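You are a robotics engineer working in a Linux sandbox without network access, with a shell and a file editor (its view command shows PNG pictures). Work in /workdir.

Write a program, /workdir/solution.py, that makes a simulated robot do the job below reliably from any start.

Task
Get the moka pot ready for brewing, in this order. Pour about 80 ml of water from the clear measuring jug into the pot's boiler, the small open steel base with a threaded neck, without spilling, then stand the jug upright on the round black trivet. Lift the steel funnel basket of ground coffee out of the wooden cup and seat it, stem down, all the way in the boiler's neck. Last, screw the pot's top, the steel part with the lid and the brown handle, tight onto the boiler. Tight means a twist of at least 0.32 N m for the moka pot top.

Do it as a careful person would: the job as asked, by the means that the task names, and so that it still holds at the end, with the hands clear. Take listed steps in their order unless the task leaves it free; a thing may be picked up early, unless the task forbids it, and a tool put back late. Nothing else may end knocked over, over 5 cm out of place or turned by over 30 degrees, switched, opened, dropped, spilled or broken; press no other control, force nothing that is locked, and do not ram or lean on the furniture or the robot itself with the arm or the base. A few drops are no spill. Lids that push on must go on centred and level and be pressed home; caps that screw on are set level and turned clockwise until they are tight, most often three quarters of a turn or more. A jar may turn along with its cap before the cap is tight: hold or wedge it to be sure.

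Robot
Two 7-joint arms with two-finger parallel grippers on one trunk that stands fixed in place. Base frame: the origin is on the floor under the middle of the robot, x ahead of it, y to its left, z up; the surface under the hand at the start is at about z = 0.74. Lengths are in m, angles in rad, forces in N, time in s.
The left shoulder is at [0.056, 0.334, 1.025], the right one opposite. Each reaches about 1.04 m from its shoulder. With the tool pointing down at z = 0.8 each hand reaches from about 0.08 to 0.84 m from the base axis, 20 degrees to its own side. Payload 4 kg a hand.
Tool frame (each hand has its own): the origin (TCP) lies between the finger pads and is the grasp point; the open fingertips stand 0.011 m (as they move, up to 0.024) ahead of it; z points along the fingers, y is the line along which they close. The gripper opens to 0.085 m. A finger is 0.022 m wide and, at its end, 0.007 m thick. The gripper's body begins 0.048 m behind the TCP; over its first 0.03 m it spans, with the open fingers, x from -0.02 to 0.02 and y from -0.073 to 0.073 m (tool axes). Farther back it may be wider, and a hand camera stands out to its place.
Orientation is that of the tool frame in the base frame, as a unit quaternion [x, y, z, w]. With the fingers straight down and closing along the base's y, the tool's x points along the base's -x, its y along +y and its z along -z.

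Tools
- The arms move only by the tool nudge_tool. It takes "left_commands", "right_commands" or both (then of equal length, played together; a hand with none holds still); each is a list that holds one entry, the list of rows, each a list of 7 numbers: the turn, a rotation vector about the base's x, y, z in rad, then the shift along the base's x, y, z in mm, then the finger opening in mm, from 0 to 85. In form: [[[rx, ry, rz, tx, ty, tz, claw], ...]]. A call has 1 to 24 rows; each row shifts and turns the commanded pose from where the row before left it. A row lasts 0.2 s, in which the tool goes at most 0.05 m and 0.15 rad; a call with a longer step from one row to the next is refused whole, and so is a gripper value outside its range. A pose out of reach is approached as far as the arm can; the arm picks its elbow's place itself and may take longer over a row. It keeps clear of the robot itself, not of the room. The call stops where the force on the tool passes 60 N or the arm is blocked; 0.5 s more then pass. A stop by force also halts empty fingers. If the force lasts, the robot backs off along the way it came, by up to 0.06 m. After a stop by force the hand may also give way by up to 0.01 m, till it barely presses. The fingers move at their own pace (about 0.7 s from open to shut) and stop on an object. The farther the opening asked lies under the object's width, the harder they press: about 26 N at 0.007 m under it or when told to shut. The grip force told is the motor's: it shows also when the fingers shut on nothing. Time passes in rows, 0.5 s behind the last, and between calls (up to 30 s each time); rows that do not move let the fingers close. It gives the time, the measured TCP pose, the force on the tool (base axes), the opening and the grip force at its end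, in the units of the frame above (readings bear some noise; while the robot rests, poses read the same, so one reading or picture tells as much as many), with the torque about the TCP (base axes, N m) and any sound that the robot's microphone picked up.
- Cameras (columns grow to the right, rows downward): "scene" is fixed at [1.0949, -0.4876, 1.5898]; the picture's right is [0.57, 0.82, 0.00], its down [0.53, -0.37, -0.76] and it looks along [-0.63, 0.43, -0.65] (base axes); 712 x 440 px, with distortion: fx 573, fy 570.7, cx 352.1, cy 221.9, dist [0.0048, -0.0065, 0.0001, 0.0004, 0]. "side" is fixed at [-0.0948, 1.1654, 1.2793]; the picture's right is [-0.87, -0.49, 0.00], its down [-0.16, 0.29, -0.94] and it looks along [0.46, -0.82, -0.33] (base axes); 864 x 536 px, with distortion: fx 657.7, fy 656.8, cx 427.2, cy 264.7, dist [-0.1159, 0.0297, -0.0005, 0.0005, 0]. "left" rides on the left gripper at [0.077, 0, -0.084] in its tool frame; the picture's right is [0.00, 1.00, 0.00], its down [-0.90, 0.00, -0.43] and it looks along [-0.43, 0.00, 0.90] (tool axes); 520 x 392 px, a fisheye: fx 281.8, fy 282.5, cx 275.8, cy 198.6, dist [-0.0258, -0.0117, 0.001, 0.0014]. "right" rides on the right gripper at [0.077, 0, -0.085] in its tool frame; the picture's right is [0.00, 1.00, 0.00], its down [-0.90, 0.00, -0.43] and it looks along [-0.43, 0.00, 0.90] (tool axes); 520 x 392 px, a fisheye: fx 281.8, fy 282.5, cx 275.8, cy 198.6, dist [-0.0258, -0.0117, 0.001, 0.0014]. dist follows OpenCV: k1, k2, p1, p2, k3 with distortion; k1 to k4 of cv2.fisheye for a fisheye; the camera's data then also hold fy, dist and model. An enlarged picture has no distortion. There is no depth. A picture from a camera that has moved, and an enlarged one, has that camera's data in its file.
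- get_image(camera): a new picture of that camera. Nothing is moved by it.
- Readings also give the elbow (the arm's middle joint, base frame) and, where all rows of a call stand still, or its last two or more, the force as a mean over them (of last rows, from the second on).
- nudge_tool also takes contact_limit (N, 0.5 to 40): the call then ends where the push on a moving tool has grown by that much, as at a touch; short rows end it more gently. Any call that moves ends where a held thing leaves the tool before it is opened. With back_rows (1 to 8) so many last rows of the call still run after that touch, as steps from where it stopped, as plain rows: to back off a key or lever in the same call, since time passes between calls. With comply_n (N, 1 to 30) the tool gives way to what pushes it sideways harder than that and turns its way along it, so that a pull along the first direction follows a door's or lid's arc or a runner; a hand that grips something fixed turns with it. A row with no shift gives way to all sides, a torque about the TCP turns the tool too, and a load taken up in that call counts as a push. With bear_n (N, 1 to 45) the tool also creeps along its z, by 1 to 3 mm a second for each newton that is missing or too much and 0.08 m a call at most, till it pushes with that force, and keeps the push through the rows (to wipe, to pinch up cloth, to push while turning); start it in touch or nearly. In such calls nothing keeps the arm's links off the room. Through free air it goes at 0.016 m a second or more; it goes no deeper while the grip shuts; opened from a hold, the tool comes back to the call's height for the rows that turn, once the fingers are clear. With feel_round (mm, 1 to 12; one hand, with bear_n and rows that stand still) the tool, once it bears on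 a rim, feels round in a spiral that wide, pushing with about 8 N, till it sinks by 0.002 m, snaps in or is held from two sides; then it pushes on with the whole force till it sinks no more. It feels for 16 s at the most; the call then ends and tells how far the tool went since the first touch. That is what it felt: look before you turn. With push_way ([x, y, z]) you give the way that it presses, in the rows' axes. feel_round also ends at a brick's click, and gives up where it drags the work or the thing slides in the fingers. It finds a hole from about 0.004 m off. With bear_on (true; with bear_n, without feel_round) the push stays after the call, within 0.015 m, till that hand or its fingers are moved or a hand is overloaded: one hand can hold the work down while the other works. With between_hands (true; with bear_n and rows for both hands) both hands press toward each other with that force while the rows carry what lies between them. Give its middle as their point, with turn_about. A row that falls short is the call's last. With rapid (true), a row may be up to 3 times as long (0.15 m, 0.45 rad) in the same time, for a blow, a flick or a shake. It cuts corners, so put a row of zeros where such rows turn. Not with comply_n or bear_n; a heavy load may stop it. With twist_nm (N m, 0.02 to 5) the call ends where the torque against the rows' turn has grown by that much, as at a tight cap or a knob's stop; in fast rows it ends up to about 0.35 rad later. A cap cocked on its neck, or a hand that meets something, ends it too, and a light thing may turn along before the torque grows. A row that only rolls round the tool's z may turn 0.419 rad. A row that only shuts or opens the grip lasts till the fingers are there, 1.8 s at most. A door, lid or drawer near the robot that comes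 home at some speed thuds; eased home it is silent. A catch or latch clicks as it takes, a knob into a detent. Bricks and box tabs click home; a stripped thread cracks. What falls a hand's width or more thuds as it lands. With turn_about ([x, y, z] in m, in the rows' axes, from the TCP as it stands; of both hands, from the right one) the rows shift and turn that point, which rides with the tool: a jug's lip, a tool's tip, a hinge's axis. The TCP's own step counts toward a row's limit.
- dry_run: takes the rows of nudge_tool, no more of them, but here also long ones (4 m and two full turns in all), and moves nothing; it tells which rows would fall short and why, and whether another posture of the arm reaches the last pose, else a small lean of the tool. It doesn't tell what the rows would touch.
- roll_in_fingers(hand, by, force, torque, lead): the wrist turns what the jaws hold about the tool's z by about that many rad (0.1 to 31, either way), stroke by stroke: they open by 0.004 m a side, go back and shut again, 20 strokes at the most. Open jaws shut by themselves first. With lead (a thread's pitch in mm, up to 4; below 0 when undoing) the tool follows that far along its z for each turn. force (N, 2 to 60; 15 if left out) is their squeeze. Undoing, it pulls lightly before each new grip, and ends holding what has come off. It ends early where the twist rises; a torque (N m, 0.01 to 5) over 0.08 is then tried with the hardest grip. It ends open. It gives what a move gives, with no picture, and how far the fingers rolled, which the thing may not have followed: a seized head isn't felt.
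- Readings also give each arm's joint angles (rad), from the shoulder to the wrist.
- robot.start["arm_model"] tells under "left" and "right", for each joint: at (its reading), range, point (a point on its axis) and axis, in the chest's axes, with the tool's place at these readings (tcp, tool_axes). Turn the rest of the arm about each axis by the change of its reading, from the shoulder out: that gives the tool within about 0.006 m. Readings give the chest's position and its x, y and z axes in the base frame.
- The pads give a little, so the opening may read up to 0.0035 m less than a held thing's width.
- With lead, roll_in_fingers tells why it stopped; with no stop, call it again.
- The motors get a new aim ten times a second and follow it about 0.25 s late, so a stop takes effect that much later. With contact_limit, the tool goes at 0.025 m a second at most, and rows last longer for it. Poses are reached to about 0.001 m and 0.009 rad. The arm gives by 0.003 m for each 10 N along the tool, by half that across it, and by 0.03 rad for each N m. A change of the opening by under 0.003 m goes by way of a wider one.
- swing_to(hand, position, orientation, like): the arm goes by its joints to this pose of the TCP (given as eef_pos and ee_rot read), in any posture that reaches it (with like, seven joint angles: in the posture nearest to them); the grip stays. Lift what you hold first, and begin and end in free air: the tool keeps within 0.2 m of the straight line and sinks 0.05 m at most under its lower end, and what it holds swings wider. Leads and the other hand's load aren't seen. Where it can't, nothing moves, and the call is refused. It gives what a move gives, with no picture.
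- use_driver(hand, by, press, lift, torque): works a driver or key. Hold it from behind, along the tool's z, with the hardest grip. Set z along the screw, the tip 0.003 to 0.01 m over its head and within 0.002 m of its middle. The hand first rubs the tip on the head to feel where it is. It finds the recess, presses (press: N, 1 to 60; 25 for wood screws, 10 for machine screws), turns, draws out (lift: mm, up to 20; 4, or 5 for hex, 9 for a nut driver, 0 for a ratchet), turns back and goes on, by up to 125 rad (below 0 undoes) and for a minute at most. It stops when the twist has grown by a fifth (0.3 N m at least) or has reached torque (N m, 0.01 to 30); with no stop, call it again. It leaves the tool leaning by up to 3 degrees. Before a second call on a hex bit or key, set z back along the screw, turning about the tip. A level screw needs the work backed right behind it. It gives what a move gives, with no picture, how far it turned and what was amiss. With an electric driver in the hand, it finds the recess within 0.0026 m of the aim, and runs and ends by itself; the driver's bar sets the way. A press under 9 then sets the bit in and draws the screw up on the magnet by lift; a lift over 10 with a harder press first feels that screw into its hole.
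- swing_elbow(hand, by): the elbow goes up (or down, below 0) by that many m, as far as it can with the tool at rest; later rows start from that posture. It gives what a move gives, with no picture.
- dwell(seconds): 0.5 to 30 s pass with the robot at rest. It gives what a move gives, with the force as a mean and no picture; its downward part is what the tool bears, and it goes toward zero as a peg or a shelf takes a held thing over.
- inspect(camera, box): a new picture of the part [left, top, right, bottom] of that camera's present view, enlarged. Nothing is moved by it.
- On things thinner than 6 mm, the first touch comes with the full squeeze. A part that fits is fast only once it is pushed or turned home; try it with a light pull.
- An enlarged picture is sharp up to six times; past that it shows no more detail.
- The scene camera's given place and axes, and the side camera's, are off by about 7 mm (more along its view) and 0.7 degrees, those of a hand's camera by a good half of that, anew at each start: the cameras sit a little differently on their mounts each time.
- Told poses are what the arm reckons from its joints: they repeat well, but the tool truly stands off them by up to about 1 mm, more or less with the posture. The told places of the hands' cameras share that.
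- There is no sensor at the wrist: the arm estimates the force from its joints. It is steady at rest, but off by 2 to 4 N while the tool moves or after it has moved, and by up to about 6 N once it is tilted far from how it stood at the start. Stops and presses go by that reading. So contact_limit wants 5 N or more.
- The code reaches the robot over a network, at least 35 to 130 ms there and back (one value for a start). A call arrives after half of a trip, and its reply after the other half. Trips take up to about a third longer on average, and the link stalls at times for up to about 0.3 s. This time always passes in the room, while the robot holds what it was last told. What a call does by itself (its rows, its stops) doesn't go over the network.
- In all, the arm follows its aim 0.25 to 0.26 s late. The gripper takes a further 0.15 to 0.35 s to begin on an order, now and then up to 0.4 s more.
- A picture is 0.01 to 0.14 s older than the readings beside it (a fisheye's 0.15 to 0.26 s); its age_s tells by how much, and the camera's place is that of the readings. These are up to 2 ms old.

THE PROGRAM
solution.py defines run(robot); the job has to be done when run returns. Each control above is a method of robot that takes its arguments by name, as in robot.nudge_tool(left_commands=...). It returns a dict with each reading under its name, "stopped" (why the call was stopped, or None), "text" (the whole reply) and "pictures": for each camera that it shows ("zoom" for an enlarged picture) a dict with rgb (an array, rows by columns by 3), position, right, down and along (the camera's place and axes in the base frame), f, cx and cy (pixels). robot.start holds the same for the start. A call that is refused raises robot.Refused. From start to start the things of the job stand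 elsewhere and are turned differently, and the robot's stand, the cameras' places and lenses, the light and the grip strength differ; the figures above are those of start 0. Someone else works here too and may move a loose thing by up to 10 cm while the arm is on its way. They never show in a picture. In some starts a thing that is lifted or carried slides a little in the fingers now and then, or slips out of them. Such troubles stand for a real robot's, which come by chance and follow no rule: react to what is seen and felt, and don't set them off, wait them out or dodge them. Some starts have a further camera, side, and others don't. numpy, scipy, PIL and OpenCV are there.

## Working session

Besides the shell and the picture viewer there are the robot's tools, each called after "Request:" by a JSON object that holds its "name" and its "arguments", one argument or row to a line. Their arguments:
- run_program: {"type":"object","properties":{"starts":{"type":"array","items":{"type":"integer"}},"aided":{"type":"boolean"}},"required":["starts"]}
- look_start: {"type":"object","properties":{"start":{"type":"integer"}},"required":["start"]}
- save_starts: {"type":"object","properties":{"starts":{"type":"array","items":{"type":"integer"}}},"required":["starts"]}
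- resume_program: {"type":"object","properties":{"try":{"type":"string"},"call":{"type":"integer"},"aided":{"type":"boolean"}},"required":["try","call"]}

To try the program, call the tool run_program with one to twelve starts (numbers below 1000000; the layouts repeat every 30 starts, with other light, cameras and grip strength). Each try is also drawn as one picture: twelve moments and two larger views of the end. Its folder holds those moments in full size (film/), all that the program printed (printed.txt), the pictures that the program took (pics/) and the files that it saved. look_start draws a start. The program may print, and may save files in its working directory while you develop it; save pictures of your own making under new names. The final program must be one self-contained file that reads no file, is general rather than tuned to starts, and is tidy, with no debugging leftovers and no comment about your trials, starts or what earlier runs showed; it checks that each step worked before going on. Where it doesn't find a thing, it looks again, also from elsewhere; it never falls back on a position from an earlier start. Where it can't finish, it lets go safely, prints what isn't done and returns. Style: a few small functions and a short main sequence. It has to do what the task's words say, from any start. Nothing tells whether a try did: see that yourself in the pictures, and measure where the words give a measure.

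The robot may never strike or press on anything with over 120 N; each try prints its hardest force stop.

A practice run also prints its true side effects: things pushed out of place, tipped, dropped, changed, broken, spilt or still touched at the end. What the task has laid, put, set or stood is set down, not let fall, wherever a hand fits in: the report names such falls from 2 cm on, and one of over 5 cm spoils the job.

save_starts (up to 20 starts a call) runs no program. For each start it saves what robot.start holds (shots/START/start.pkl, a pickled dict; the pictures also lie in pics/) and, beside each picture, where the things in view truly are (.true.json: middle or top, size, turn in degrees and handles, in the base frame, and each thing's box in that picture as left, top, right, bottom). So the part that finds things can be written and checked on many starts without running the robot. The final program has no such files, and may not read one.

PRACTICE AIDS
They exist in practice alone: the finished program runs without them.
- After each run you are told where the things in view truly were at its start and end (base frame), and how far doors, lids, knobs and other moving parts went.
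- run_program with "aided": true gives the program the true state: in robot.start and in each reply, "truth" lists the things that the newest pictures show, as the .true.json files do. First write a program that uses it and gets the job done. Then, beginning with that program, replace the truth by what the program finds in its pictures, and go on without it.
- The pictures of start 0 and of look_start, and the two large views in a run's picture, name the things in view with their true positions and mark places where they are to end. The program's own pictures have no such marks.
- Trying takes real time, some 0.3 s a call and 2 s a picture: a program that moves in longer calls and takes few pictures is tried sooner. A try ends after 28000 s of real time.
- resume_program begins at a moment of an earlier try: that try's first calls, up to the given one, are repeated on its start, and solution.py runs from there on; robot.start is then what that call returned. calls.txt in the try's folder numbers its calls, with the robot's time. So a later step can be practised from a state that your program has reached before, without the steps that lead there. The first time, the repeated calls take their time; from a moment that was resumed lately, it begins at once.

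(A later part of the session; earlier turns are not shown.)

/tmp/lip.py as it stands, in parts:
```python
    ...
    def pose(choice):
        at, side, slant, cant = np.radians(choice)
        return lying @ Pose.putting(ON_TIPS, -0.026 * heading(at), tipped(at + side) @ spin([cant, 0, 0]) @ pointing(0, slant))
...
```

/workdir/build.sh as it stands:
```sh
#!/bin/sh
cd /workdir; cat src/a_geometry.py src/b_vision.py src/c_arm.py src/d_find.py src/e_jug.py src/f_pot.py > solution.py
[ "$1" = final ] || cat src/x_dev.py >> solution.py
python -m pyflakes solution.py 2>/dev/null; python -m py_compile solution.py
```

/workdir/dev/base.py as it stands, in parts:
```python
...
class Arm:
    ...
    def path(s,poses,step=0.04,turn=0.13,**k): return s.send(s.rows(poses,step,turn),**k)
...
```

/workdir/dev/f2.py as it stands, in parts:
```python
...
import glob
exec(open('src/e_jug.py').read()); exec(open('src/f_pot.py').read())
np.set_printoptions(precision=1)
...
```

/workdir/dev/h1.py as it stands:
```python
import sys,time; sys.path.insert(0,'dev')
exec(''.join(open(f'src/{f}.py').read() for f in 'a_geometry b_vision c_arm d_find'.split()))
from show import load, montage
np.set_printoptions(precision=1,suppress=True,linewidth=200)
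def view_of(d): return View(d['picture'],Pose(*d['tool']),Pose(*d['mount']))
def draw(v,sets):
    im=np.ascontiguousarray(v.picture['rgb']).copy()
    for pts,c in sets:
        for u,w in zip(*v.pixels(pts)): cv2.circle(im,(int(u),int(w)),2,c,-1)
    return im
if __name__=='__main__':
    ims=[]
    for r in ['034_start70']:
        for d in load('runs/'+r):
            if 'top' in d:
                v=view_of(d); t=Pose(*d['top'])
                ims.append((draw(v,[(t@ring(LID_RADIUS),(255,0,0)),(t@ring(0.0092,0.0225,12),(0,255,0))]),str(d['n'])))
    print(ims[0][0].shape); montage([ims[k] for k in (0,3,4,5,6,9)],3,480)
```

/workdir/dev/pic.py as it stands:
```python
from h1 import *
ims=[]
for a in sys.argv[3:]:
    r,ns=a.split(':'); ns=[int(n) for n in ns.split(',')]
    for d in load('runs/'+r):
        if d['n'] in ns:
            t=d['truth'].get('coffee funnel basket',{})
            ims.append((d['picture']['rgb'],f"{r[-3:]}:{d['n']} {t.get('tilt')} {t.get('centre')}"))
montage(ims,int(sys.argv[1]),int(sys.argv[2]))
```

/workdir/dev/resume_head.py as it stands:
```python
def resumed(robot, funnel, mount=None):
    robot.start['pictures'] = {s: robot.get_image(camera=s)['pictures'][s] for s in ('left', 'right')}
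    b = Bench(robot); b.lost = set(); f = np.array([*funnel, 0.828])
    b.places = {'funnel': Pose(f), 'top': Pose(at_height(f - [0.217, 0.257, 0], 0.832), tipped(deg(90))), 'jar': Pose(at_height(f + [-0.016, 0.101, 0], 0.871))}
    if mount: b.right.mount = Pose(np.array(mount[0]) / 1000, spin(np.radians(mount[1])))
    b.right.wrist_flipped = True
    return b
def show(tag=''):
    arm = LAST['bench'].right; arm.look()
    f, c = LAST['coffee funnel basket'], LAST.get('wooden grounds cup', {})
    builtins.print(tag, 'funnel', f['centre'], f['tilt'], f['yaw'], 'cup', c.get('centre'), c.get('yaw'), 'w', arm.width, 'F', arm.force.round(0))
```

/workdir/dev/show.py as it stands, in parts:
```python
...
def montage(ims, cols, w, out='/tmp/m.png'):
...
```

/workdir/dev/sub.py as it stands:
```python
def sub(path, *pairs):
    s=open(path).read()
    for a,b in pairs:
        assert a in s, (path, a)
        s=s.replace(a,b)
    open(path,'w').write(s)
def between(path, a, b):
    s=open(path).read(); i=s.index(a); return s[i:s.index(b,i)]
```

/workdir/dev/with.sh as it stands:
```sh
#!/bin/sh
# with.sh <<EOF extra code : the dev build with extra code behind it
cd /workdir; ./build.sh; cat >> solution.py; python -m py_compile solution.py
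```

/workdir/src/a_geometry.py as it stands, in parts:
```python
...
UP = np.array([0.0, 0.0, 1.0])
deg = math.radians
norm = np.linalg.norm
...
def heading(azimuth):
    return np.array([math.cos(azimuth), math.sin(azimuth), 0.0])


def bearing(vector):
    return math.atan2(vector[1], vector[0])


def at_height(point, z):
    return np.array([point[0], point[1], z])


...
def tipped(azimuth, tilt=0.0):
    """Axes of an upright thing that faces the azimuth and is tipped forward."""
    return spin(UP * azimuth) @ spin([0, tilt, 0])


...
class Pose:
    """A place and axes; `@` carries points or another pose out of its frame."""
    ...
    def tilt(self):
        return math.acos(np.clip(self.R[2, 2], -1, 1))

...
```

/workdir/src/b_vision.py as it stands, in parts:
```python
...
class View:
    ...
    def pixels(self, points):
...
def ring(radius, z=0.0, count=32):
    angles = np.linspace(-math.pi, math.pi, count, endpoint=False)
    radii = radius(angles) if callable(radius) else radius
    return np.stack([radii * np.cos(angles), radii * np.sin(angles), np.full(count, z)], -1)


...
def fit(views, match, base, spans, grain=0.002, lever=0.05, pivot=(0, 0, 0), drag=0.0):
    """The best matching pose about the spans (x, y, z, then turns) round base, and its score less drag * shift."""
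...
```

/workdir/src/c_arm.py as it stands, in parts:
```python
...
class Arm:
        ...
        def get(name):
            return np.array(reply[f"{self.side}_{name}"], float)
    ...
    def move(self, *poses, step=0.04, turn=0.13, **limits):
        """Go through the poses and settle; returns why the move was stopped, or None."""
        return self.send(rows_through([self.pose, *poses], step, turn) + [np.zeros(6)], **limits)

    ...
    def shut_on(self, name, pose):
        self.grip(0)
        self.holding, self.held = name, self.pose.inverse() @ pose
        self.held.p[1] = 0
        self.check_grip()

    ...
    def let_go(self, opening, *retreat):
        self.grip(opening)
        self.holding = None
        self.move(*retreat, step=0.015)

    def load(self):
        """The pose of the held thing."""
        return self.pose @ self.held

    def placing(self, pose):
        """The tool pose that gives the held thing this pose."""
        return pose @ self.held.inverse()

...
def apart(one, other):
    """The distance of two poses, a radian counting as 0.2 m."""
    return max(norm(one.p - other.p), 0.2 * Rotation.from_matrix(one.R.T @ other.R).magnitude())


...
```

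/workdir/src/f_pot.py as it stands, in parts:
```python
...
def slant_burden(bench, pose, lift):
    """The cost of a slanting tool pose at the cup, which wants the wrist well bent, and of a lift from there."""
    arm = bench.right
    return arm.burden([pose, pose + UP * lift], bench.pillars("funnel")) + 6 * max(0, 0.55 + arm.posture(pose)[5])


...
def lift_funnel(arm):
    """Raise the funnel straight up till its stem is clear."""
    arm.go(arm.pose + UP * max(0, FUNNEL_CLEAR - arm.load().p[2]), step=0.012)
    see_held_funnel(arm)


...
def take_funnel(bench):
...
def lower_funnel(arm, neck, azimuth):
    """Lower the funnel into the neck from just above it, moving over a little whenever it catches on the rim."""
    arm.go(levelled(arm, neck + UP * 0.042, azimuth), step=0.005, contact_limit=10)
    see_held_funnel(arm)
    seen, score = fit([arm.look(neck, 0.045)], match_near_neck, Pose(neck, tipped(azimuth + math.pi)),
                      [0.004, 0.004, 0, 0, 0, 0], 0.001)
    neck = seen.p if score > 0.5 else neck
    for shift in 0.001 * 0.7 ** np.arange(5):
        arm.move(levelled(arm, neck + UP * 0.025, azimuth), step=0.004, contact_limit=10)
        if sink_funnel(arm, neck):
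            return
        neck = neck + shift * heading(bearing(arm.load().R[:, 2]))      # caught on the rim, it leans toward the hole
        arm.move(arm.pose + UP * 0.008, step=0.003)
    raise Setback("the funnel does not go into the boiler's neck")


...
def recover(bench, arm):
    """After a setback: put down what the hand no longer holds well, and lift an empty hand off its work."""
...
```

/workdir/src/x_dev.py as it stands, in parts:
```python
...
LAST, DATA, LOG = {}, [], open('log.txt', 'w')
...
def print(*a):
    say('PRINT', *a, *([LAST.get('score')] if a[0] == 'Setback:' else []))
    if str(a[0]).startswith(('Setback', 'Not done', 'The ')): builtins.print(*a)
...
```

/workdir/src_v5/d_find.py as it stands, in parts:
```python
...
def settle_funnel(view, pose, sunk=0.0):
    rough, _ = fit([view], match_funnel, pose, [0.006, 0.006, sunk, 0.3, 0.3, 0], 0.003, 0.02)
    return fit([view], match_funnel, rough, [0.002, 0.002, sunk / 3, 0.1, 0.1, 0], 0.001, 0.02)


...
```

```bash
cd /workdir; for r in 048_start32 048_start314; do echo == $r; sed -n '/confirm r funnel/,$p' runs/$r/log.txt | grep -vE "twist|fly|  at " | cut -c1-170 | head -48; done
```

```text
== 048_start32
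[166] confirm r funnel True [0.48, 0.87, 0.87] err [-1.3  0.6 -0. ] -1 [0.846 0.108]
[168] confirm r jar True [0.92] err [-0.8 -0.4  0. ] 0 [0.83  0.208]
[171] sure funnel 0.86 [ 0.9  0.7 -0.2]
[174]   ! STOPPED right nudge_tool stopped in row 6 (right hand): the held thing left the tool
[174] PRINT Setback: the funnel has slipped out of the fingers None
[182] confirm r funnel False [0.08, 0.13, 0.13] err [-0.3 -2.4  8. ]  [0.846 0.108]
[184] LYING [0.73] [0.8354 0.1026 0.816 ] -120 way 4 lean 68
[190] MOVED coffee funnel basket [0.84, 0.108, 0.793] -36.0 [0.835, 0.101, 0.822] 34.0 24
[192] MOVED coffee funnel basket [0.835, 0.101, 0.823] 53.0 [0.835, 0.1, 0.8] 53.0 15
[194] PRINT Setback: lost sight of the funnel [0.73]
[202] confirm r funnel True [0.47, 0.87, 0.87] err [ -8. -12.   0.] 0 [0.832 0.089]
[204] confirm r jar True [0.92] err [-1.1 -0.6  0. ] 0 [0.83  0.207]
[207] sure funnel 0.85 [0.3 1.3 0.3]
[211] funnel in hand 0.8 [-3.9 -1.4 16.1] [ 0.769  0.068 -0.635] tilt 19.9 true 18 err [-0.8  1.8 -0.8]
[213] carry r [0.89 0.  ] [0.553 0.031 0.89 ] strain 0.67 [ 0.2  0.8  0.   1.5  2.  -1.  -0.9] [ 0.2  0.8  0.   1.5  2.  -1.  -0.9] t 319.0
[214] confirm r boiler True [0.48] err [-0.5  0.9  0. ] 0 [0.536 0.126]
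[215] funnel in hand 0.79 [-3.5 -1.2 16.4] [ 0.773  0.091 -0.627] tilt 1.4 true 2 err [-1.6  1.3 -1.1]
[218] funnel in hand 0.79 [-3.8 -1.2 16.7] [ 0.776  0.071 -0.627] tilt 1.1 true 2 err [-0.7  1.2 -1.8]
[222] funnel in hand 0.79 [-3.4 -1.3 16.5] [ 0.784  0.046 -0.619] tilt 1.8 true 1 err [-0.4  1.1 -1.1]
[224] funnel in hand 0.79 [-4.2 -1.  17.3] [ 0.789  0.163 -0.592] tilt 5.6 true 6 err [-1.   0.7 -0.6]
[224] SINK False aim [ 0.  -0.1] is [ 0.3 -0.7 10.7] tilt [ 2.5 -5. ]
[228] funnel in hand 0.8 [-3.7 -1.1 17.4] [ 0.785  0.181 -0.593] tilt 1.2 true 1 err [-1.4  0.9 -0.9]
[230] funnel in hand 0.79 [-3.4 -1.4 17. ] [ 0.79   0.172 -0.588] tilt 0.8 true 1 err [-1.2  0.3 -0.8]
[230] SINK True aim [ 0.5 -1. ] is [-0.1  0.3 13.7] tilt [-0.  -0.8]
[234] seated? 0.81 [ 0.8  0.2 -3. ] 1.4 [0.537, 0.126, 0.775] 0
[234] ==== step True clock 340.6 wall 1039
[239] confirm r top True [0.82, 0.68] err [-0.9  1.  -0. ] 94 [ 0.629 -0.149]
[242] sure top 0.8 [-0.2 -0.5  0. ]
[246] top in hand same 0.63 [ -1.   -1.1 -14.5] in-hand tilt 0.1 w 0.0803 true tilt 0 err [-0.1  1.1 -0.6]
[248] carry r [0.838 0.   ] [0.552 0.018 0.839] strain 0.7 [0.6 0.9 0.  1.1 0.  1.1 2.1] [ 0.5  0.9 -0.2  1.2  0.2  1.1  2. ] t 369.4
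[249] confirm r boiler True [0.85] err [ 0.4 -0.6  2. ] 0 [0.536 0.125]
[250] top in hand NEW 0.51 [ -1.2  -1.  -13.7] in-hand tilt 1.3 w 0.0803 true tilt 0 err [ 0.2 -1.  -1.1]
[252] top in hand same 0.5 [ -1.   -0.5 -14.2] in-hand tilt 0.9 w 0.0803 true tilt 1 err [ 0.8 -1.2 -2.2]
[253]   ! STOPPED right nudge_tool stopped in row 11 (right hand): touch
[255] top in hand same 0.47 [ -0.8  -0.7 -14.7] in-hand tilt 0.9 w 0.0803 true tilt 0 err [ 0.6 -0.9 -2.3]
[273] confirm r top True [0.78, 0.87] err [-0.4  0.9  0. ] -124 [0.537 0.131]
[276] sure top 0.78 [-0.9 -0.2  0. ]
[286] ==== step True clock 424.7 wall 1306
[295] PRINT The moka pot is ready.
[295] spent {'nudge_tool': array([143.  , 803.95]), 'swing_to': array([ 29.    , 166.7172]), 'get_image': array([ 6.    , 11.0944]), 'inspect': array([ 96.    , 246.4127]
== 048_start314
[200] confirm r funnel True [0.5, 0.87, 0.88] err [-0.8 -2.1 -0. ] -1 [0.796 0.155]
[202] confirm r jar True [0.89] err [-2.  -3.9  0. ] 0 [0.779 0.254]
[206] sure funnel 0.52 [ 0.8  1.7 -0.4]
[210] funnel in hand 0.78 [-2.  -0.1 13.6] [ 0.936  0.101 -0.338] tilt 11.7 true 12 err [-0.9 -0.4 -0. ]
[213] carry r [0.908 0.   ] [ 0.414 -0.024  0.883] strain 0.61 [ 0.1  0.9  0.   2.1  1.7 -1.2 -0.1] [-0.1  0.9 -0.2  2.1 -1.4  1.1  3. ] t 307.6
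[214] confirm r boiler True [0.54] err [-0.6 -0.3  0. ] 0 [0.392 0.107]
[215] funnel in hand 0.84 [-2.8 -0.5 12.8] [ 0.921  0.139 -0.363] tilt 2.5 true 2 err [-0.2 -1.5 -0.3]
[218] funnel in hand 0.85 [-2.8 -0.4 13.1] [ 0.921  0.139 -0.363] tilt 0.1 true 0 err [-0.7 -0.9  0.5]
[222] funnel in hand 0.84 [-2.9  0.  13.7] [ 0.915  0.139 -0.38 ] tilt 2.0 true 1 err [-0.4 -0.1 -0.6]
[222] SINK False aim [-1.1 -0.4] is [ 0.3 -0.4 22.9] tilt [-1.8  0.8]
[226] funnel in hand 0.83 [-2.1 -0.2 13.1] [ 0.916  0.155 -0.37 ] tilt 1.2 true 2 err [-0.4 -1.1 -0.4]
[226] SINK False aim [-2.   0.1] is [ 0.4  0.2 23.1] tilt [ 0.4 -1.2]
[229]   ! STOPPED right nudge_tool stopped in row 5 (right hand): touch
[230] funnel in hand 0.83 [-2.4 -0.1 13.2] [ 0.912  0.162 -0.376] tilt 1.2 true 0 err [ 0.1 -0.3 -0.1]
[230] SINK False aim [-1.8 -0.6] is [ 0.1 -0.1 23.4] tilt [-1.2 -0.1]
[234] funnel in hand 0.83 [-2.2 -0.4 13.2] [ 0.911  0.164 -0.378] tilt 0.9 true 1 err [-1.1 -1.  -0.3]
[234] SINK False aim [-2.3 -0.7] is [ 0.1  0.4 23.2] tilt [-0.8  0.4]
[237]   ! STOPPED right nudge_tool stopped in row 5 (right hand): touch
[238] funnel in hand 0.83 [-2.1 -0.4 13.3] [ 0.915  0.159 -0.371] tilt 1.0 true 1 err [-0.7 -0.9 -0.6]
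[238] SINK False aim [-2.6 -0.5] is [-0.   0.2 22.9] tilt [0.2 1. ]
[239] PRINT Setback: the funnel does not go into the boiler's neck None
[243] funnel in hand 0.84 [-2.3 -0.3 13.5] [ 0.915  0.159 -0.371] tilt 1.1 true 1 err [-0.7 -1.  -0.1]
[246] carry r [0.909 0.   ] [ 0.413 -0.02   0.884] strain 0.58 [ 0.1  0.8  0.   2.1  1.6 -1.2 -0. ] [-0.3  0.9 -0.6  2.1 -1.4  0.8  3.1] t 344.5
[247] confirm r boiler True [0.52] err [-0.5  0.2  0. ] 0 [0.392 0.105]
[248] funnel in hand 0.85 [-2.  -0.2 13.1] [ 0.914  0.16  -0.373] tilt 0.2 true 1 err [-0.5 -0.5  0.1]
[251] funnel in hand 0.84 [-2.2 -0.5 13.2] [ 0.917  0.15  -0.369] tilt 0.5 true 1 err [-0.4 -0.9  0.2]
[255] funnel in hand 0.84 [-1.9 -0.4 13. ] [ 0.914  0.158 -0.375] tilt 0.1 true 1 err [-1.1 -1.2  0. ]
[257] funnel in hand 0.84 [-2.3 -0.5 12.8] [ 0.911  0.164 -0.378] tilt 1.4 true 1 err [-0.6 -1.  -0.3]
[257] SINK True aim [-0.6 -0.1] is [ 0.  -0.4 16.2] tilt [-0.7 -1.2]
[261] seated? 0.85 [ 0.3 -1.3 -2.4] 1.8 [0.393, 0.105, 0.775] 0
[261] ==== step True clock 358.6 wall 1065
[266] confirm r top True [0.87, 0.6] err [-1.4 -0.6 -0. ] 95 [ 0.579 -0.101]
[269] sure top 0.82 [ 0.8 -0.4  0. ]
[273] top in hand same 0.61 [  0.9  -0.  -17. ] in-hand tilt 0.8 w 0.0805 true tilt 0 err [-0.9 -0.4 -0.9]
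[275] carry r [0.838 0.   ] [0.478 0.034 0.838] strain 0.48 [ 0.7  0.8  0.   1.4 -0.   1.   0.7] [ 0.8  0.8  0.1  1.4 -0.1  1.   0.7] t 380.4
[276] confirm r boiler True [0.76] err [-1.9  0.1  2. ] 0 [0.391 0.105]
[277] top in hand same 0.65 [  0.7  -0.5 -15.7] in-hand tilt 1.8 w 0.08 true tilt 1 err [-0.1 -0.3  0.1]
[279] top in hand same 0.62 [  0.5  -0.5 -15.3] in-hand tilt 2.0 w 0.0791 true tilt 1 err [ 1.1 -0.6  0.5]
[280]   ! STOPPED right nudge_tool stopped in row 9 (right hand): touch
[282] top in hand same 0.65 [  1.   -0.4 -15.4] in-hand tilt 2.4 w 0.0791 true tilt 1 err [-0.1 -0.5  0.7]
[283]   ! STOPPED right nudge_tool stopped in row 3 (right hand): it sank and bears again, or is held from two sides
[283]   > ['the right tool went since the first touch: [0.0046, 0.0004, -0.0089]']
[284] top in hand NEW 0.67 [  1.   -0.1 -15.5] in-hand tilt 2.6 w 0.0791 true tilt 1 err [1.2 0.6 0.8]
[285] MOVED moka boiler [0.391, 0.103, 0.772] -145.0 [0.392, 0.111, 0.772] -159.0 1
[285] MOVED coffee funnel basket [0.394, 0.106, 0.776] 1.0 [0.396, 0.112, 0.776] -12.0 1
[299] confirm r top True [0.93, 0.76] err [ 0.4 -1.4 -1. ] -134 [0.4  0.11]
[302] sure top 0.83 [0.3 0.9 0. ]
[312] MOVED moka boiler [0.399, 0.114, 0.771] -174.0 [0.404, 0.118, 0.771] 174.0 0
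```

```bash
cd /workdir; sed -n '/\[215\]/,/\[257\]/p' runs/048_start314/log.txt | grep -E "  at |SINK" | cut -c1-150; python dev/pic.py 3 520 048_start314:218,219,222,251,252,255; sed -n '/\[277\]/,$p' runs/048_start314/log.txt | grep -E "twist|  at " | cut -c1-120
```

```text
[217]   at [-0.   1.1 42.1] [-0.  2.  1.] [-0.31 -0.09 -0.06] 0.0545
[220]   at [ 0.6 -0.8 24.3] [-1.  2.  2.] [-0.47 -0.13 -0.23] 0.0545
[221]   at [ 0.4 -1.3 23.2] [-1.  4. 11.] [-0.52 -0.31 -0.1 ] 0.0545
[222] SINK False aim [-1.1 -0.4] is [ 0.3 -0.4 22.9] tilt [-1.8  0.8]
[224]   at [ 0.2 -1.5 25.4] [-1.  3.  0.] [-0.3  -0.11 -0.34] 0.0545
[225]   at [ 0.1 -1.4 22.2] [0. 2. 7.] [-0.17  0.1  -0.07] 0.0545
[226] SINK False aim [-2.   0.1] is [ 0.4  0.2 23.1] tilt [ 0.4 -1.2]
[228]   at [ 1.1 -2.2 25.3] [-1.  1.  1.] [-0.24 -0.13 -0.27] 0.0545
[229]   at [ 0.7 -1.6 23.7] [-2.  1.  1.] [-0.28 -0.35 -0.19] 0.0545
[230] SINK False aim [-1.8 -0.6] is [ 0.1 -0.1 23.4] tilt [-1.2 -0.1]
[232]   at [ 0.6 -1.7 24.7] [-0.  1.  1.] [-0.55 -0.14 -0.05] 0.0545
[233]   at [ 0.7 -2.2 23.1] [-1.  2. 10.] [-0.3  -0.23 -0.07] 0.0545
[234] SINK False aim [-2.3 -0.7] is [ 0.1  0.4 23.2] tilt [-0.8  0.4]
[236]   at [ 0.8 -2.7 25.3] [-1.  3.  1.] [-0.44 -0.21 -0.23] 0.0545
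[237]   at [ 0.5 -2.7 22.9] [-1.  2.  3.] [-0.48 -0.28 -0.07] 0.0545
[238] SINK False aim [-2.6 -0.5] is [-0.   0.2 22.9] tilt [0.2 1. ]
[250]   at [ 0.1 -0.1 42. ] [-0.  1.  2.] [-0.46 -0.12 -0.06] 0.0545
[253]   at [-0.1 -1.2 25. ] [-1.  3.  3.] [-0.67 -0.16 -0.15] 0.0545
[254]   at [ 0.4 -0.3 17.2] [-1.  2.  3.] [-0.67 -0.12 -0.03] 0.0545
[256]   at [ 0.5 -0.3 16.5] [-1.  2.  9.] [-0.56  0.14 -0.04] 0.0545
[280]   at [ 0.3 -0.  93.6] [-0.  1. -1.] [ 0.02 -0.03  0.16] 0.0791
[281]   at [ 0.7  0.5 92.2] [-0. -2. 10.] [ 0.1  -0.14  0.04] 0.0791
[283]   at [ 5.3  0.9 83.4] [ 1.  1. -1.] [-0.06  0.16  0.1 ] 0.0791
[285] twist 0.0 [ 5.3  5.1 67.1] [ 0.  0. 13.] 0.2 0.0791 0.15
[286] twist 0.4 [ 5.9  4.8 67.2] [ 1.  3. 10.] -0.1 0.0791 0.12
[287] twist 0.8 [ 6.8  5.4 66.9] [ 1.  2. 13.] -0.5 0.0791 0.18
[288] twist 1.2 [ 7.1  4.5 66.8] [ 1.  2. 13.] -0.8 0.0791 0.12
[289] twist 1.6 [ 9.3  7.1 57.7] [-0.  2. 34.] -1.2 0.0805 0.17
[290] twist 2.0 [ 9.7  7.1 57.3] [-3. -1. 42.] -1.5 0.08 0.1
[291] twist 2.4 [ 9.9  7.  57.4] [-2. -1. 43.] -1.9 0.08 0.12
[292] twist 2.8 [10.2  6.9 57.1] [-1.  1. 45.] -2.2 0.08 0.02
[293] twist 3.2 [10.4  6.8 56.9] [-0.  2. 42.] -2.6 0.08 0.12
[305] twist 3.6 [12.1  6.8 57. ] [-2. -2. 30.] 2.6 0.0821 0.13
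[306] twist 4.0 [12.5  6.9 56.8] [-7. -9. 44.] 2.2 0.0821 0.09
[307] twist 4.4 [12.5  6.5 56.5] [ -7. -10.  47.] 1.9 0.0821 0.09
[308] twist 4.8 [12.4  6.2 56.3] [-6. -7. 45.] 1.5 0.0817 0.2
[309] twist 5.2 [11.7  7.1 55.9] [ -8. -11.  47.] 1.2 0.0812 0.17
[310] twist 5.6 [11.5  7.6 55.6] [-10.  -8.  45.] 0.8 0.0812 0.21
[311] twist 6.0 [11.   8.2 55.8] [-9. -6. 44.] 0.5 0.0812 0.25
[312] twist 6.4 [16.4 11.2 55.4] [ 1.  2. 42.] 0.1 0.0812 0.39
[313] twist 6.8 [19.6  9.6 55.5] [ 5. -1. 45.] -0.2 0.0812 0.55
[314] twist 7.2 [20.6  6.1 55.4] [ 4. -3. 45.] -0.6 0.0812 0.69
```

View /tmp/m.png

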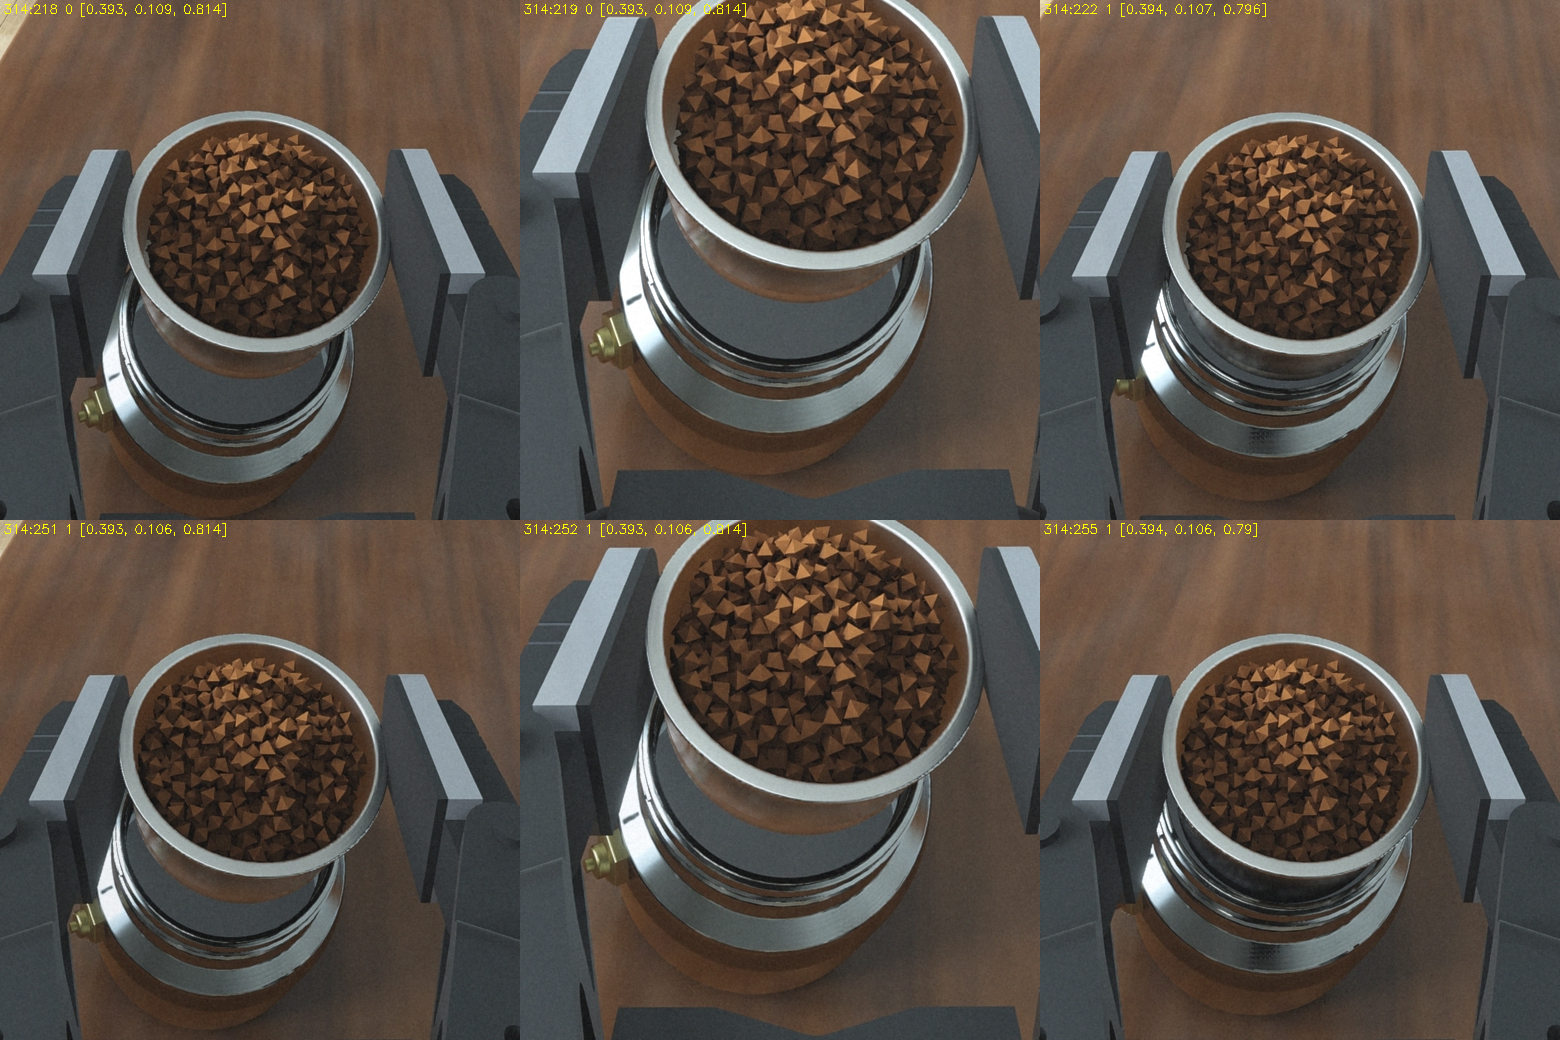

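```bash
cd /workdir; python - <<'EOF'
import sys; sys.path.insert(0,'dev')
from sub import *
sub('src/f_pot.py',('''    for shift in 0.001 * 0.7 ** np.arange(5):
''','''    for count in range(6):
'''),('''        neck = neck + shift * heading(bearing(arm.load().R[:, 2]))      # caught on the rim, it leans toward the hole
''','''        if arm.load().tilt() > deg(3):          # caught in front or behind, it leans toward the hole
            neck = neck + 0.001 * 0.7 ** count * heading(bearing(arm.load().R[:, 2]))
        else:                                   # caught at a side, it cannot lean
            neck = neck + 0.0007 * (count + 1) * heading(azimuth + math.pi * (count + 0.5))
'''))
EOF
for r in runs/037_*; do echo $r $(grep -m1 "confirm r funnel True" $r/log.txt | sed 's/.*\[\(0\.[0-9 .]*\)\]$/\1/') $(grep -m1 "sure funnel" $r/log.txt | cut -d' ' -f1) $(grep -m1 "funnel in hand" $r/log.txt | cut -d' ' -f1) $(grep -m1 mount $r/log.txt); done
```

```text
runs/037_start304 0.746 0.107 [41] [30] mount [-3.3 -0.1 1.8] [ 0.02 -0.2 0.09] 0.3
runs/037_start305 0.748 0.055 [44] [48] [33] mount [ 1.2 2.5 -1.1] [-0.33 0.56 0.1 ] 1.0
runs/037_start307 0.797 0.056 [42] [46] [31] mount [ 3. -2.5 5.9] [-0.22 -0. -0.24] 0.4
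runs/037_start308 0.747 0.157 [42] [46] [31] mount [-2. -1.8 6.7] [ 0.05 -0.64 0.14] 0.6
runs/037_start311 0.797 0.107 [43] [47] [32] mount [-1.8 1.8 -0.1] [-0.18 0.02 0.3 ] 0.2
```

```bash
cd /workdir; sed -n '42,48p' runs/037_start311/calls.txt; cat > /tmp/exp.py <<'EOF'
def _run(robot):
    b = resumed(robot, (0.797, 0.107), ([-1.8, 1.8, -0.1], [-0.18, 0.02, 0.3])); arm = b.right
    arm.opening = 0.0; arm.shut_on('funnel', Pose([0.797, 0.107, 0.828], tipped(deg(34), deg(12)))); lift_funnel(arm); show('start')
    for B in (-28, -65, -95, 180, 150):
        c = LAST['wooden grounds cup']['centre']; cup = Pose(at_height(c, 0.816), tipped(deg(B)))
        goal = min((arm.placing(cup @ Pose([0.006, 0, 0.02], tipped(0, deg(27))) @ Pose(R=tipped(deg(a)))) for a in range(0, 360, 10)), key=lambda p: slant_burden(b, p, 0.03) + 5 * apart(p, arm.pose))
        arm.move(goal + UP * 0.04, step=0.015); arm.move(goal, step=0.004, contact_limit=10)
        arm.let_go(66, arm.pose + UP * 0.07); show(f'B {B} laid')
        for _ in range(3):
            try:
                recover(b, arm); b.lost.clear(); take_funnel(b); break
            except Setback as e:
                builtins.print('  ', e); show('  after')
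        else: return
EOF
cat dev/resume_head.py /tmp/exp.py | dev/with.sh
```

```text
42 89.2 s nudge_tool
43 89.2 s inspect
44 91.5 s nudge_tool
45 93.1 s nudge_tool
46 95.2 s nudge_tool
47 95.3 s inspect
48 95.8 s dry_run
```

Request:
{"name": "resume_program", "arguments": {
  "try": "037_start311",
  "call": 45,
  "aided": true
}}

```text
start 311: the program ran to its end; ended at 101 s after 8 calls; force stops 0; side effects: moka basket is still touched; picture: runs/049_start311/film.png
truly, at the start (base frame, m): measuring jug middle [0.373, -0.131, 0.812], turned 150.0 degrees; moka boiler middle [0.317, 0.103, 0.771], turned -133.0 degrees; trivet top [0.421, 0.473, 0.754], turned 8.0 degrees; coffee funnel basket middle [0.792, 0.104, 0.8], turned -33.0 degrees; moka boiler neck top [0.319, 0.105, 0.746], turned -6.0 degrees; moka pot lid middle [0.58, -0.15, 0.836], turned to -0.0 degrees (shut 0.0, open 112.0); moka pot top middle [0.58, -0.131, 0.787], turned -90.0 degrees; trivet middle [0.421, 0.473, 0.747], turned 8.0 degrees; jar lid middle [0.781, 0.208, 0.863], turned 8.0 degrees; steel measuring spoon middle [0.587, -0.332, 0.743], turned 75.0 degrees; coffee bean jar middle [0.781, 0.208, 0.805], turned 8.0 degrees
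truly, at the end (base frame, m): measuring jug middle [0.373, -0.131, 0.812], turned 150.0 degrees; moka boiler middle [0.317, 0.103, 0.771], turned -133.0 degrees; trivet top [0.421, 0.473, 0.754], turned 8.0 degrees; coffee funnel basket middle [0.781, 0.104, 0.809], turned -35.0 degrees; moka boiler neck top [0.319, 0.105, 0.746], turned -6.0 degrees; wooden grounds cup middle [0.787, 0.101, 0.779], turned -70.0 degrees; striped tea towel middle [0.834, 0.079, 0.741], its own corners [[0.543, 0.147, 0.741], [0.69, -0.181, 0.741], [1.134, 0.022, 0.741], [0.85, 0.202, 0.741]], 92% lying open; jar lid middle [0.781, 0.208, 0.863], turned 8.0 degrees; coffee bean jar middle [0.781, 0.208, 0.805], turned 8.0 degrees; coffee mill head middle [0.914, 0.233, 0.784], turned 130.0 degrees; mill crank middle [1.005, 0.216, 0.76], turned to -0.0 degrees (shut 0.0, open 360.0); moka pot top middle [0.58, -0.131, 0.787], turned -90.0 degrees; moka pot lid middle [0.58, -0.15, 0.836], turned to -0.0 degrees (shut 0.0, open 112.0); lid middle [1.08, -0.16, 0.873], turned -102.0 degrees; chocolate syrup bottle middle [1.08, -0.16, 0.809], turned -102.0 degrees; tall tumbler middle [0.76, -0.31, 0.798], turned -90.0 degrees
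truly, parts that move: moka pot lid turns from 0 (shut) to 112 (open) degrees: -0 at the start, -0 to -0 on the way, -0 at the end; mill crank turns from 0 (shut) to 360 (open) degrees: -0 at the start, -0 to -0 on the way, -0 at the end
start funnel [0.792, 0.104, 0.858] 12 -33.0 cup [0.787, 0.101, 0.779] -70.0 w 0.0548 F [ 1. -2.  1.]
CRASH ('stopped')): say('  at', mm(self.load().p - b.places['boiler'].p), self.force.round(0), self.torque.round(2), self.width)
                                                                                                                                           ~~~~~~~~^^^^^^^^^^
KeyError: 'boiler'
```

```bash
cd /workdir; sed -i "s/b.places = {'funnel': Pose(f),/b.places = {'boiler': Pose([0.32, 0.1, 0.8015]), 'funnel': Pose(f),/" dev/resume_head.py; cat dev/resume_head.py /tmp/exp.py | dev/with.sh
```

```text
(no output)
```

Request:
{"name": "resume_program", "arguments": {
  "try": "037_start311",
  "call": 45,
  "aided": true
}}

```text
start 311: the program ran to its end; ended at 253 s after 114 calls; force stops 0; side effects: none; picture: runs/050_start311/film.png
truly, at the start (base frame, m): measuring jug middle [0.373, -0.131, 0.812], turned 150.0 degrees; moka boiler middle [0.317, 0.103, 0.771], turned -133.0 degrees; trivet top [0.421, 0.473, 0.754], turned 8.0 degrees; coffee funnel basket middle [0.792, 0.104, 0.8], turned -33.0 degrees; moka boiler neck top [0.319, 0.105, 0.746], turned -6.0 degrees; moka pot lid middle [0.58, -0.15, 0.836], turned to -0.0 degrees (shut 0.0, open 112.0); moka pot top middle [0.58, -0.131, 0.787], turned -90.0 degrees; trivet middle [0.421, 0.473, 0.747], turned 8.0 degrees; jar lid middle [0.781, 0.208, 0.863], turned 8.0 degrees; steel measuring spoon middle [0.587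, -0.332, 0.743], turned 75.0 degrees; coffee bean jar middle [0.781, 0.208, 0.805], turned 8.0 degrees
truly, at the end (base frame, m): measuring jug middle [0.373, -0.131, 0.812], turned 150.0 degrees; moka boiler middle [0.317, 0.103, 0.771], turned -133.0 degrees; trivet top [0.421, 0.473, 0.754], turned 8.0 degrees; coffee funnel basket middle [0.791, 0.098, 0.803], turned -137.0 degrees; moka boiler neck top [0.319, 0.105, 0.746], turned -6.0 degrees; wooden grounds cup middle [0.792, 0.097, 0.779], turned -71.0 degrees; jar lid middle [0.781, 0.208, 0.863], turned 8.0 degrees; striped tea towel middle [0.834, 0.079, 0.741], its own corners [[0.543, 0.147, 0.741], [0.69, -0.181, 0.741], [1.134, 0.022, 0.741], [0.85, 0.202, 0.741]], 92% lying open; coffee bean jar middle [0.781, 0.208, 0.805], turned 8.0 degrees; coffee mill head middle [0.914, 0.233, 0.784], turned 130.0 degrees; moka pot lid middle [0.58, -0.15, 0.836], turned to -0.0 degrees (shut 0.0, open 112.0); moka pot top middle [0.58, -0.131, 0.787], turned -90.0 degrees; mill crank middle [1.005, 0.216, 0.76], turned to -0.0 degrees (shut 0.0, open 360.0); lid middle [1.08, -0.16, 0.873], turned -102.0 degrees; chocolate syrup bottle middle [1.08, -0.16, 0.809], turned -102.0 degrees; tall tumbler middle [0.76, -0.31, 0.798], turned -90.0 degrees
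truly, parts that move: moka pot lid turns from 0 (shut) to 112 (open) degrees: -0 at the start, -0 to -0 on the way, -0 at the end; mill crank turns from 0 (shut) to 360 (open) degrees: -0 at the start, -0 to -0 on the way, -0 at the end
start funnel [0.792, 0.105, 0.858] 12 -33.0 cup [0.787, 0.101, 0.779] -70.0 w 0.0548 F [ 2. -2.  2.]
B -28 laid funnel [0.787, 0.1, 0.793] 54 -43.0 cup [0.793, 0.096, 0.778] -72.0 w 0.0664 F [ 1. -1.  2.]
   lost sight of the funnel
  after funnel [0.795, 0.092, 0.8] 15 -42.0 cup [0.792, 0.096, 0.778] -72.0 w 0.014 F [ 1. -0.  2.]
B -65 laid funnel [0.789, 0.102, 0.792] 54 -53.0 cup [0.792, 0.096, 0.778] -72.0 w 0.0664 F [-0. -1.  2.]
   lost sight of the funnel
  after funnel [0.795, 0.093, 0.8] 16 -27.0 cup [0.792, 0.096, 0.778] -72.0 w 0.014 F [ 0. -1.  1.]
B -95 laid funnel [0.791, 0.098, 0.804] 173 -137.0 cup [0.792, 0.097, 0.779] -71.0 w 0.0659 F [ 0. -1.  1.]
   lost sight of the funnel
  after funnel [0.791, 0.098, 0.804] 174 -137.0 cup [0.792, 0.097, 0.779] -71.0 w 0.064 F [-1. -1.  2.]
   lost sight of the funnel
  after funnel [0.791, 0.098, 0.804] 174 -137.0 cup [0.792, 0.097, 0.779] -71.0 w 0.064 F [ 0. -1.  1.]
   lost sight of the funnel
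  after funnel [0.791, 0.098, 0.803] 174 -137.0 cup [0.792, 0.097, 0.779] -71.0 w 0.064 F [ 1. -1.  2.]
```

```bash
cd /workdir; grep -E "LYING|funnel in hand|STOP" runs/050_start311/log.txt | cut -c1-160; sed -i 's/for B in (-28, -65, -95, 180, 150)/for B in (-95, 180, 150, -135, 0)/; s/arm.move(goal + UP \* 0.04, step=0.015); /arm.move(goal + UP * 0.045, step=0.015); see_held_funnel(arm); show("over"); /' /tmp/exp.py; cat dev/resume_head.py /tmp/exp.py | dev/with.sh
```

```text
[3] funnel in hand 0.74 [-2.2  0.1 13.9] [ 0.942  0.105 -0.319] tilt 12.4 true 12 err [-1.3 -0.7  0.2]
[18] LYING [0.7] [0.7915 0.0963 0.816 ] -39 way 71 lean 67
[42] funnel in hand 0.78 [-3.3 -0.1 12.9] [ 0.828  0.16  -0.537] tilt 15.7 true 15 err [-0.6 -0.3 -0. ]
[56] LYING [0.71] [0.7912 0.0958 0.816 ] -59 way 59 lean 60
[81] funnel in hand 0.69 [-5.7 -2.1 10.6] [ 0.282 -0.211 -0.936] tilt 54.1 true 14 err [12.7 12.9  9.1]
[83]   ! STOPPED right nudge_tool stopped in row 11 (right hand): touch
```

Request:
{"name": "resume_program", "arguments": {
  "try": "037_start311",
  "call": 45,
  "aided": true
}}

```text
start 311: the program ran to its end; ended at 340 s after 187 calls; force stops 0; side effects: moka basket is still touched; picture: runs/051_start311/film.png
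truly, at the start (base frame, m): measuring jug middle [0.373, -0.131, 0.812], turned 150.0 degrees; moka boiler middle [0.317, 0.103, 0.771], turned -133.0 degrees; trivet top [0.421, 0.473, 0.754], turned 8.0 degrees; coffee funnel basket middle [0.792, 0.104, 0.8], turned -33.0 degrees; moka boiler neck top [0.319, 0.105, 0.746], turned -6.0 degrees; moka pot lid middle [0.58, -0.15, 0.836], turned to -0.0 degrees (shut 0.0, open 112.0); moka pot top middle [0.58, -0.131, 0.787], turned -90.0 degrees; trivet middle [0.421, 0.473, 0.747], turned 8.0 degrees; jar lid middle [0.781, 0.208, 0.863], turned 8.0 degrees; steel measuring spoon middle [0.587, -0.332, 0.743], turned 75.0 degrees; coffee bean jar middle [0.781, 0.208, 0.805], turned 8.0 degrees
truly, at the end (base frame, m): measuring jug middle [0.373, -0.131, 0.812], turned 150.0 degrees; moka boiler middle [0.317, 0.103, 0.771], turned -133.0 degrees; trivet top [0.421, 0.473, 0.754], turned 8.0 degrees; coffee funnel basket middle [0.767, 0.113, 0.856], turned 94.0 degrees; moka boiler neck top [0.319, 0.105, 0.746], turned -6.0 degrees; jar lid middle [0.781, 0.208, 0.863], turned 8.0 degrees; wooden grounds cup middle [0.771, 0.111, 0.778], turned -77.0 degrees; coffee bean jar middle [0.78, 0.208, 0.805], turned 8.0 degrees; striped tea towel middle [0.834, 0.079, 0.741], its own corners [[0.543, 0.147, 0.741], [0.69, -0.181, 0.741], [1.134, 0.022, 0.741], [0.85, 0.202, 0.741]], 92% lying open; coffee mill head middle [0.914, 0.233, 0.784], turned 130.0 degrees; mill crank middle [1.005, 0.216, 0.76], turned to -0.0 degrees (shut 0.0, open 360.0); moka pot lid middle [0.58, -0.15, 0.836], turned to -0.0 degrees (shut 0.0, open 112.0); moka pot top middle [0.58, -0.131, 0.787], turned -90.0 degrees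; lid middle [1.08, -0.16, 0.873], turned -102.0 degrees; chocolate syrup bottle middle [1.08, -0.16, 0.809], turned -102.0 degrees; tall tumbler middle [0.76, -0.31, 0.798], turned -90.0 degrees
truly, parts that move: moka pot lid turns from 0 (shut) to 112 (open) degrees: -0 at the start, -0 to -0 on the way, -0 at the end; mill crank turns from 0 (shut) to 360 (open) degrees: -0 at the start, -0 to -0 on the way, -0 at the end
start funnel [0.792, 0.105, 0.858] 12 -33.0 cup [0.787, 0.101, 0.779] -70.0 w 0.0548 F [ 2. -2.  2.]
over funnel [0.788, 0.108, 0.856] 26 -11.0 cup [0.787, 0.101, 0.779] -70.0 w 0.0548 F [ 1. -1.  3.]
B -95 laid funnel [0.787, 0.108, 0.792] 54 -10.0 cup [0.787, 0.101, 0.778] -70.0 w 0.0664 F [ 0. -2.  2.]
   lost sight of the funnel
  after funnel [0.785, 0.097, 0.8] 17 26.0 cup [0.787, 0.101, 0.778] -70.0 w 0.014 F [-0. -0.  1.]
over funnel [0.795, 0.099, 0.855] 29 67.0 cup [0.787, 0.101, 0.778] -70.0 w 0.0548 F [ 0. -1.  0.]
B 180 laid funnel [0.784, 0.099, 0.799] 26 74.0 cup [0.782, 0.099, 0.778] -69.0 w 0.0664 F [-1. -1.  0.]
over funnel [0.789, 0.092, 0.857] 34 105.0 cup [0.782, 0.099, 0.779] -69.0 w 0.0543 F [2. 1. 1.]
B 150 laid funnel [0.785, 0.096, 0.792] 54 110.0 cup [0.779, 0.1, 0.778] -70.0 w 0.0659 F [2. 2. 2.]
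   lost sight of the funnel
  after funnel [0.777, 0.099, 0.8] 20 136.0 cup [0.779, 0.1, 0.778] -70.0 w 0.014 F [ 1. -1.  2.]
over funnel [0.784, 0.102, 0.854] 21 136.0 cup [0.779, 0.1, 0.779] -70.0 w 0.0543 F [ 1. -1.  4.]
B -135 laid funnel [0.781, 0.102, 0.8] 25 136.0 cup [0.779, 0.1, 0.778] -70.0 w 0.0659 F [2. 0. 3.]
   the funnel is not in the fingers
  after funnel [0.778, 0.118, 0.795] 45 105.0 cup [0.77, 0.113, 0.778] -77.0 w 0.0057 F [ 1. -1.  2.]
   lost sight of the funnel
  after funnel [0.765, 0.112, 0.8] 14 78.0 cup [0.769, 0.114, 0.778] -78.0 w 0.014 F [-0. -1.  1.]
over funnel [0.763, 0.114, 0.854] 27 91.0 cup [0.769, 0.114, 0.779] -78.0 w 0.0537 F [-1. -2.  2.]
B 0 laid funnel [0.768, 0.112, 0.8] 25 94.0 cup [0.771, 0.111, 0.778] -77.0 w 0.0659 F [ 0. -2.  1.]
```

```bash
cd /workdir; cat > dev/f5.py <<'EOF'
from h1 import *
np.set_printoptions(precision=3)
def td(p): return f"tilt {math.degrees(p.tilt()):4.0f} dir {math.degrees(bearing(p.R[:,2])):5.0f}"
ims=[]
for r in sys.argv[1:]:
    for d in load('runs/'+r):
        t=d['truth'].get('coffee funnel basket'); c=d['truth'].get('wooden grounds cup')
        if not t or not c: continue
        if 'confirm' in d['tag'] and t['tilt']<35 and d['side']=='right':
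            v=view_of(d); cc=np.array(c['centre']); pl=at_height(cc,0.828)
            if norm(np.array(v.pixels(pl))-v.layers.shape[0]/2)>150: continue
            p,s=fit([v],match_funnel,Pose(pl),[0.02,0.02,0,0,0,0]); q,s2=settle_funnel(v,p)
            eye=v.pose.p-q.p
            print(r,d['n'],'true',t['tilt'],'off dir',round(math.degrees(bearing(np.array(t['centre'])-cc))),'| fit',td(q),round(s2,2),'off',((q.p-cc)[:2]*1000).round(1),'| eye tilt',round(math.degrees(math.acos(eye[2]/norm(eye)))),round(math.degrees(bearing(eye))),round(norm(eye),2))
            ims.append((draw(v,[(q@ring(0.0274),(255,0,0))]),f"{r} {d['n']}"))
montage(ims,5,310)
EOF
python dev/f5.py 050_start311 051_start311; grep -E "LYING|funnel in hand|STOP|sure|fly" runs/050_start311/log.txt | cut -c1-160 | sed -n '12,30p'
```

```text
050_start311 33 true 15 off dir -53 | fit tilt   14 dir   -64 0.89 off [  5.  -11.1] | eye tilt 27 -105 0.22
050_start311 71 true 16 off dir -45 | fit tilt   15 dir   -49 0.83 off [ 8.4 -9.2] | eye tilt 21 -172 0.22
051_start311 34 true 17 off dir -117 | fit tilt   20 dir  -126 0.88 off [ -7.  -11.9] | eye tilt 20 -122 0.22
051_start311 56 true 26 off dir 0 | fit tilt   30 dir   -87 0.58 off [-11.3   2. ] | eye tilt 22 -116 0.22
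051_start311 96 true 20 off dir -153 | fit tilt   36 dir  -150 0.87 off [-9.9 -8.1] | eye tilt 28 -145 0.22
051_start311 118 true 25 off dir 45 | fit tilt   33 dir  -131 0.83 off [-10.   -7.1] | eye tilt 29 -148 0.22
051_start311 151 true 14 off dir -153 | fit tilt   46 dir  -134 0.88 off [-12.7  -4.4] | eye tilt 28 -146 0.22
051_start311 172 true 25 off dir 162 | fit tilt   25 dir    13 0.64 off [6.1 3.3] | eye tilt 33 -142 0.23
051_start311 176 true 25 off dir 162 | fit tilt   26 dir    20 0.63 off [5.6 3.9] | eye tilt 28 -152 0.22
[70] fly r [] [0.757 0.082 0.928] strain 0.42 [ 0.7  0.9  0.   1.4 -1.3 -0.4  1. ] [ 0.7  0.9  0.1  1.4 -1.2 -0.4  0.9] t 196.9
[76] fly r [] [0.798 0.076 0.861] strain 0.83 [ 0.2  1.3  0.   0.7  1.7 -1.  -1.2] [ 0.1  1.3 -0.3  0.8 -1.1  0.9  2. ] t 204.9
[77] sure funnel 0.84 [-0.5 -0.   0.1]
[81] funnel in hand 0.69 [-5.7 -2.1 10.6] [ 0.282 -0.211 -0.936] tilt 54.1 true 14 err [12.7 12.9  9.1]
[83]   ! STOPPED right nudge_tool stopped in row 11 (right hand): touch
[90] fly r [] [0.789 0.04  0.919] strain 0.76 [ 0.1  1.2  0.   0.9  1.7 -1.1 -1.2] [ 0.   1.2 -0.4  0.9 -1.1  0.9  1.9] t 226.2
[99] fly r [] [0.789 0.04  0.919] strain 0.76 [ 0.1  1.2  0.   0.9  1.7 -1.1 -1.2] [ 0.1  1.2 -0.   0.9  1.8 -1.1 -1.2] t 244.7
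[108] fly r [] [0.789 0.04  0.919] strain 0.76 [ 0.1  1.2  0.   0.9  1.7 -1.1 -1.2] [ 0.1  1.2 -0.   0.9  1.7 -1.1 -1.2] t 252.2
```

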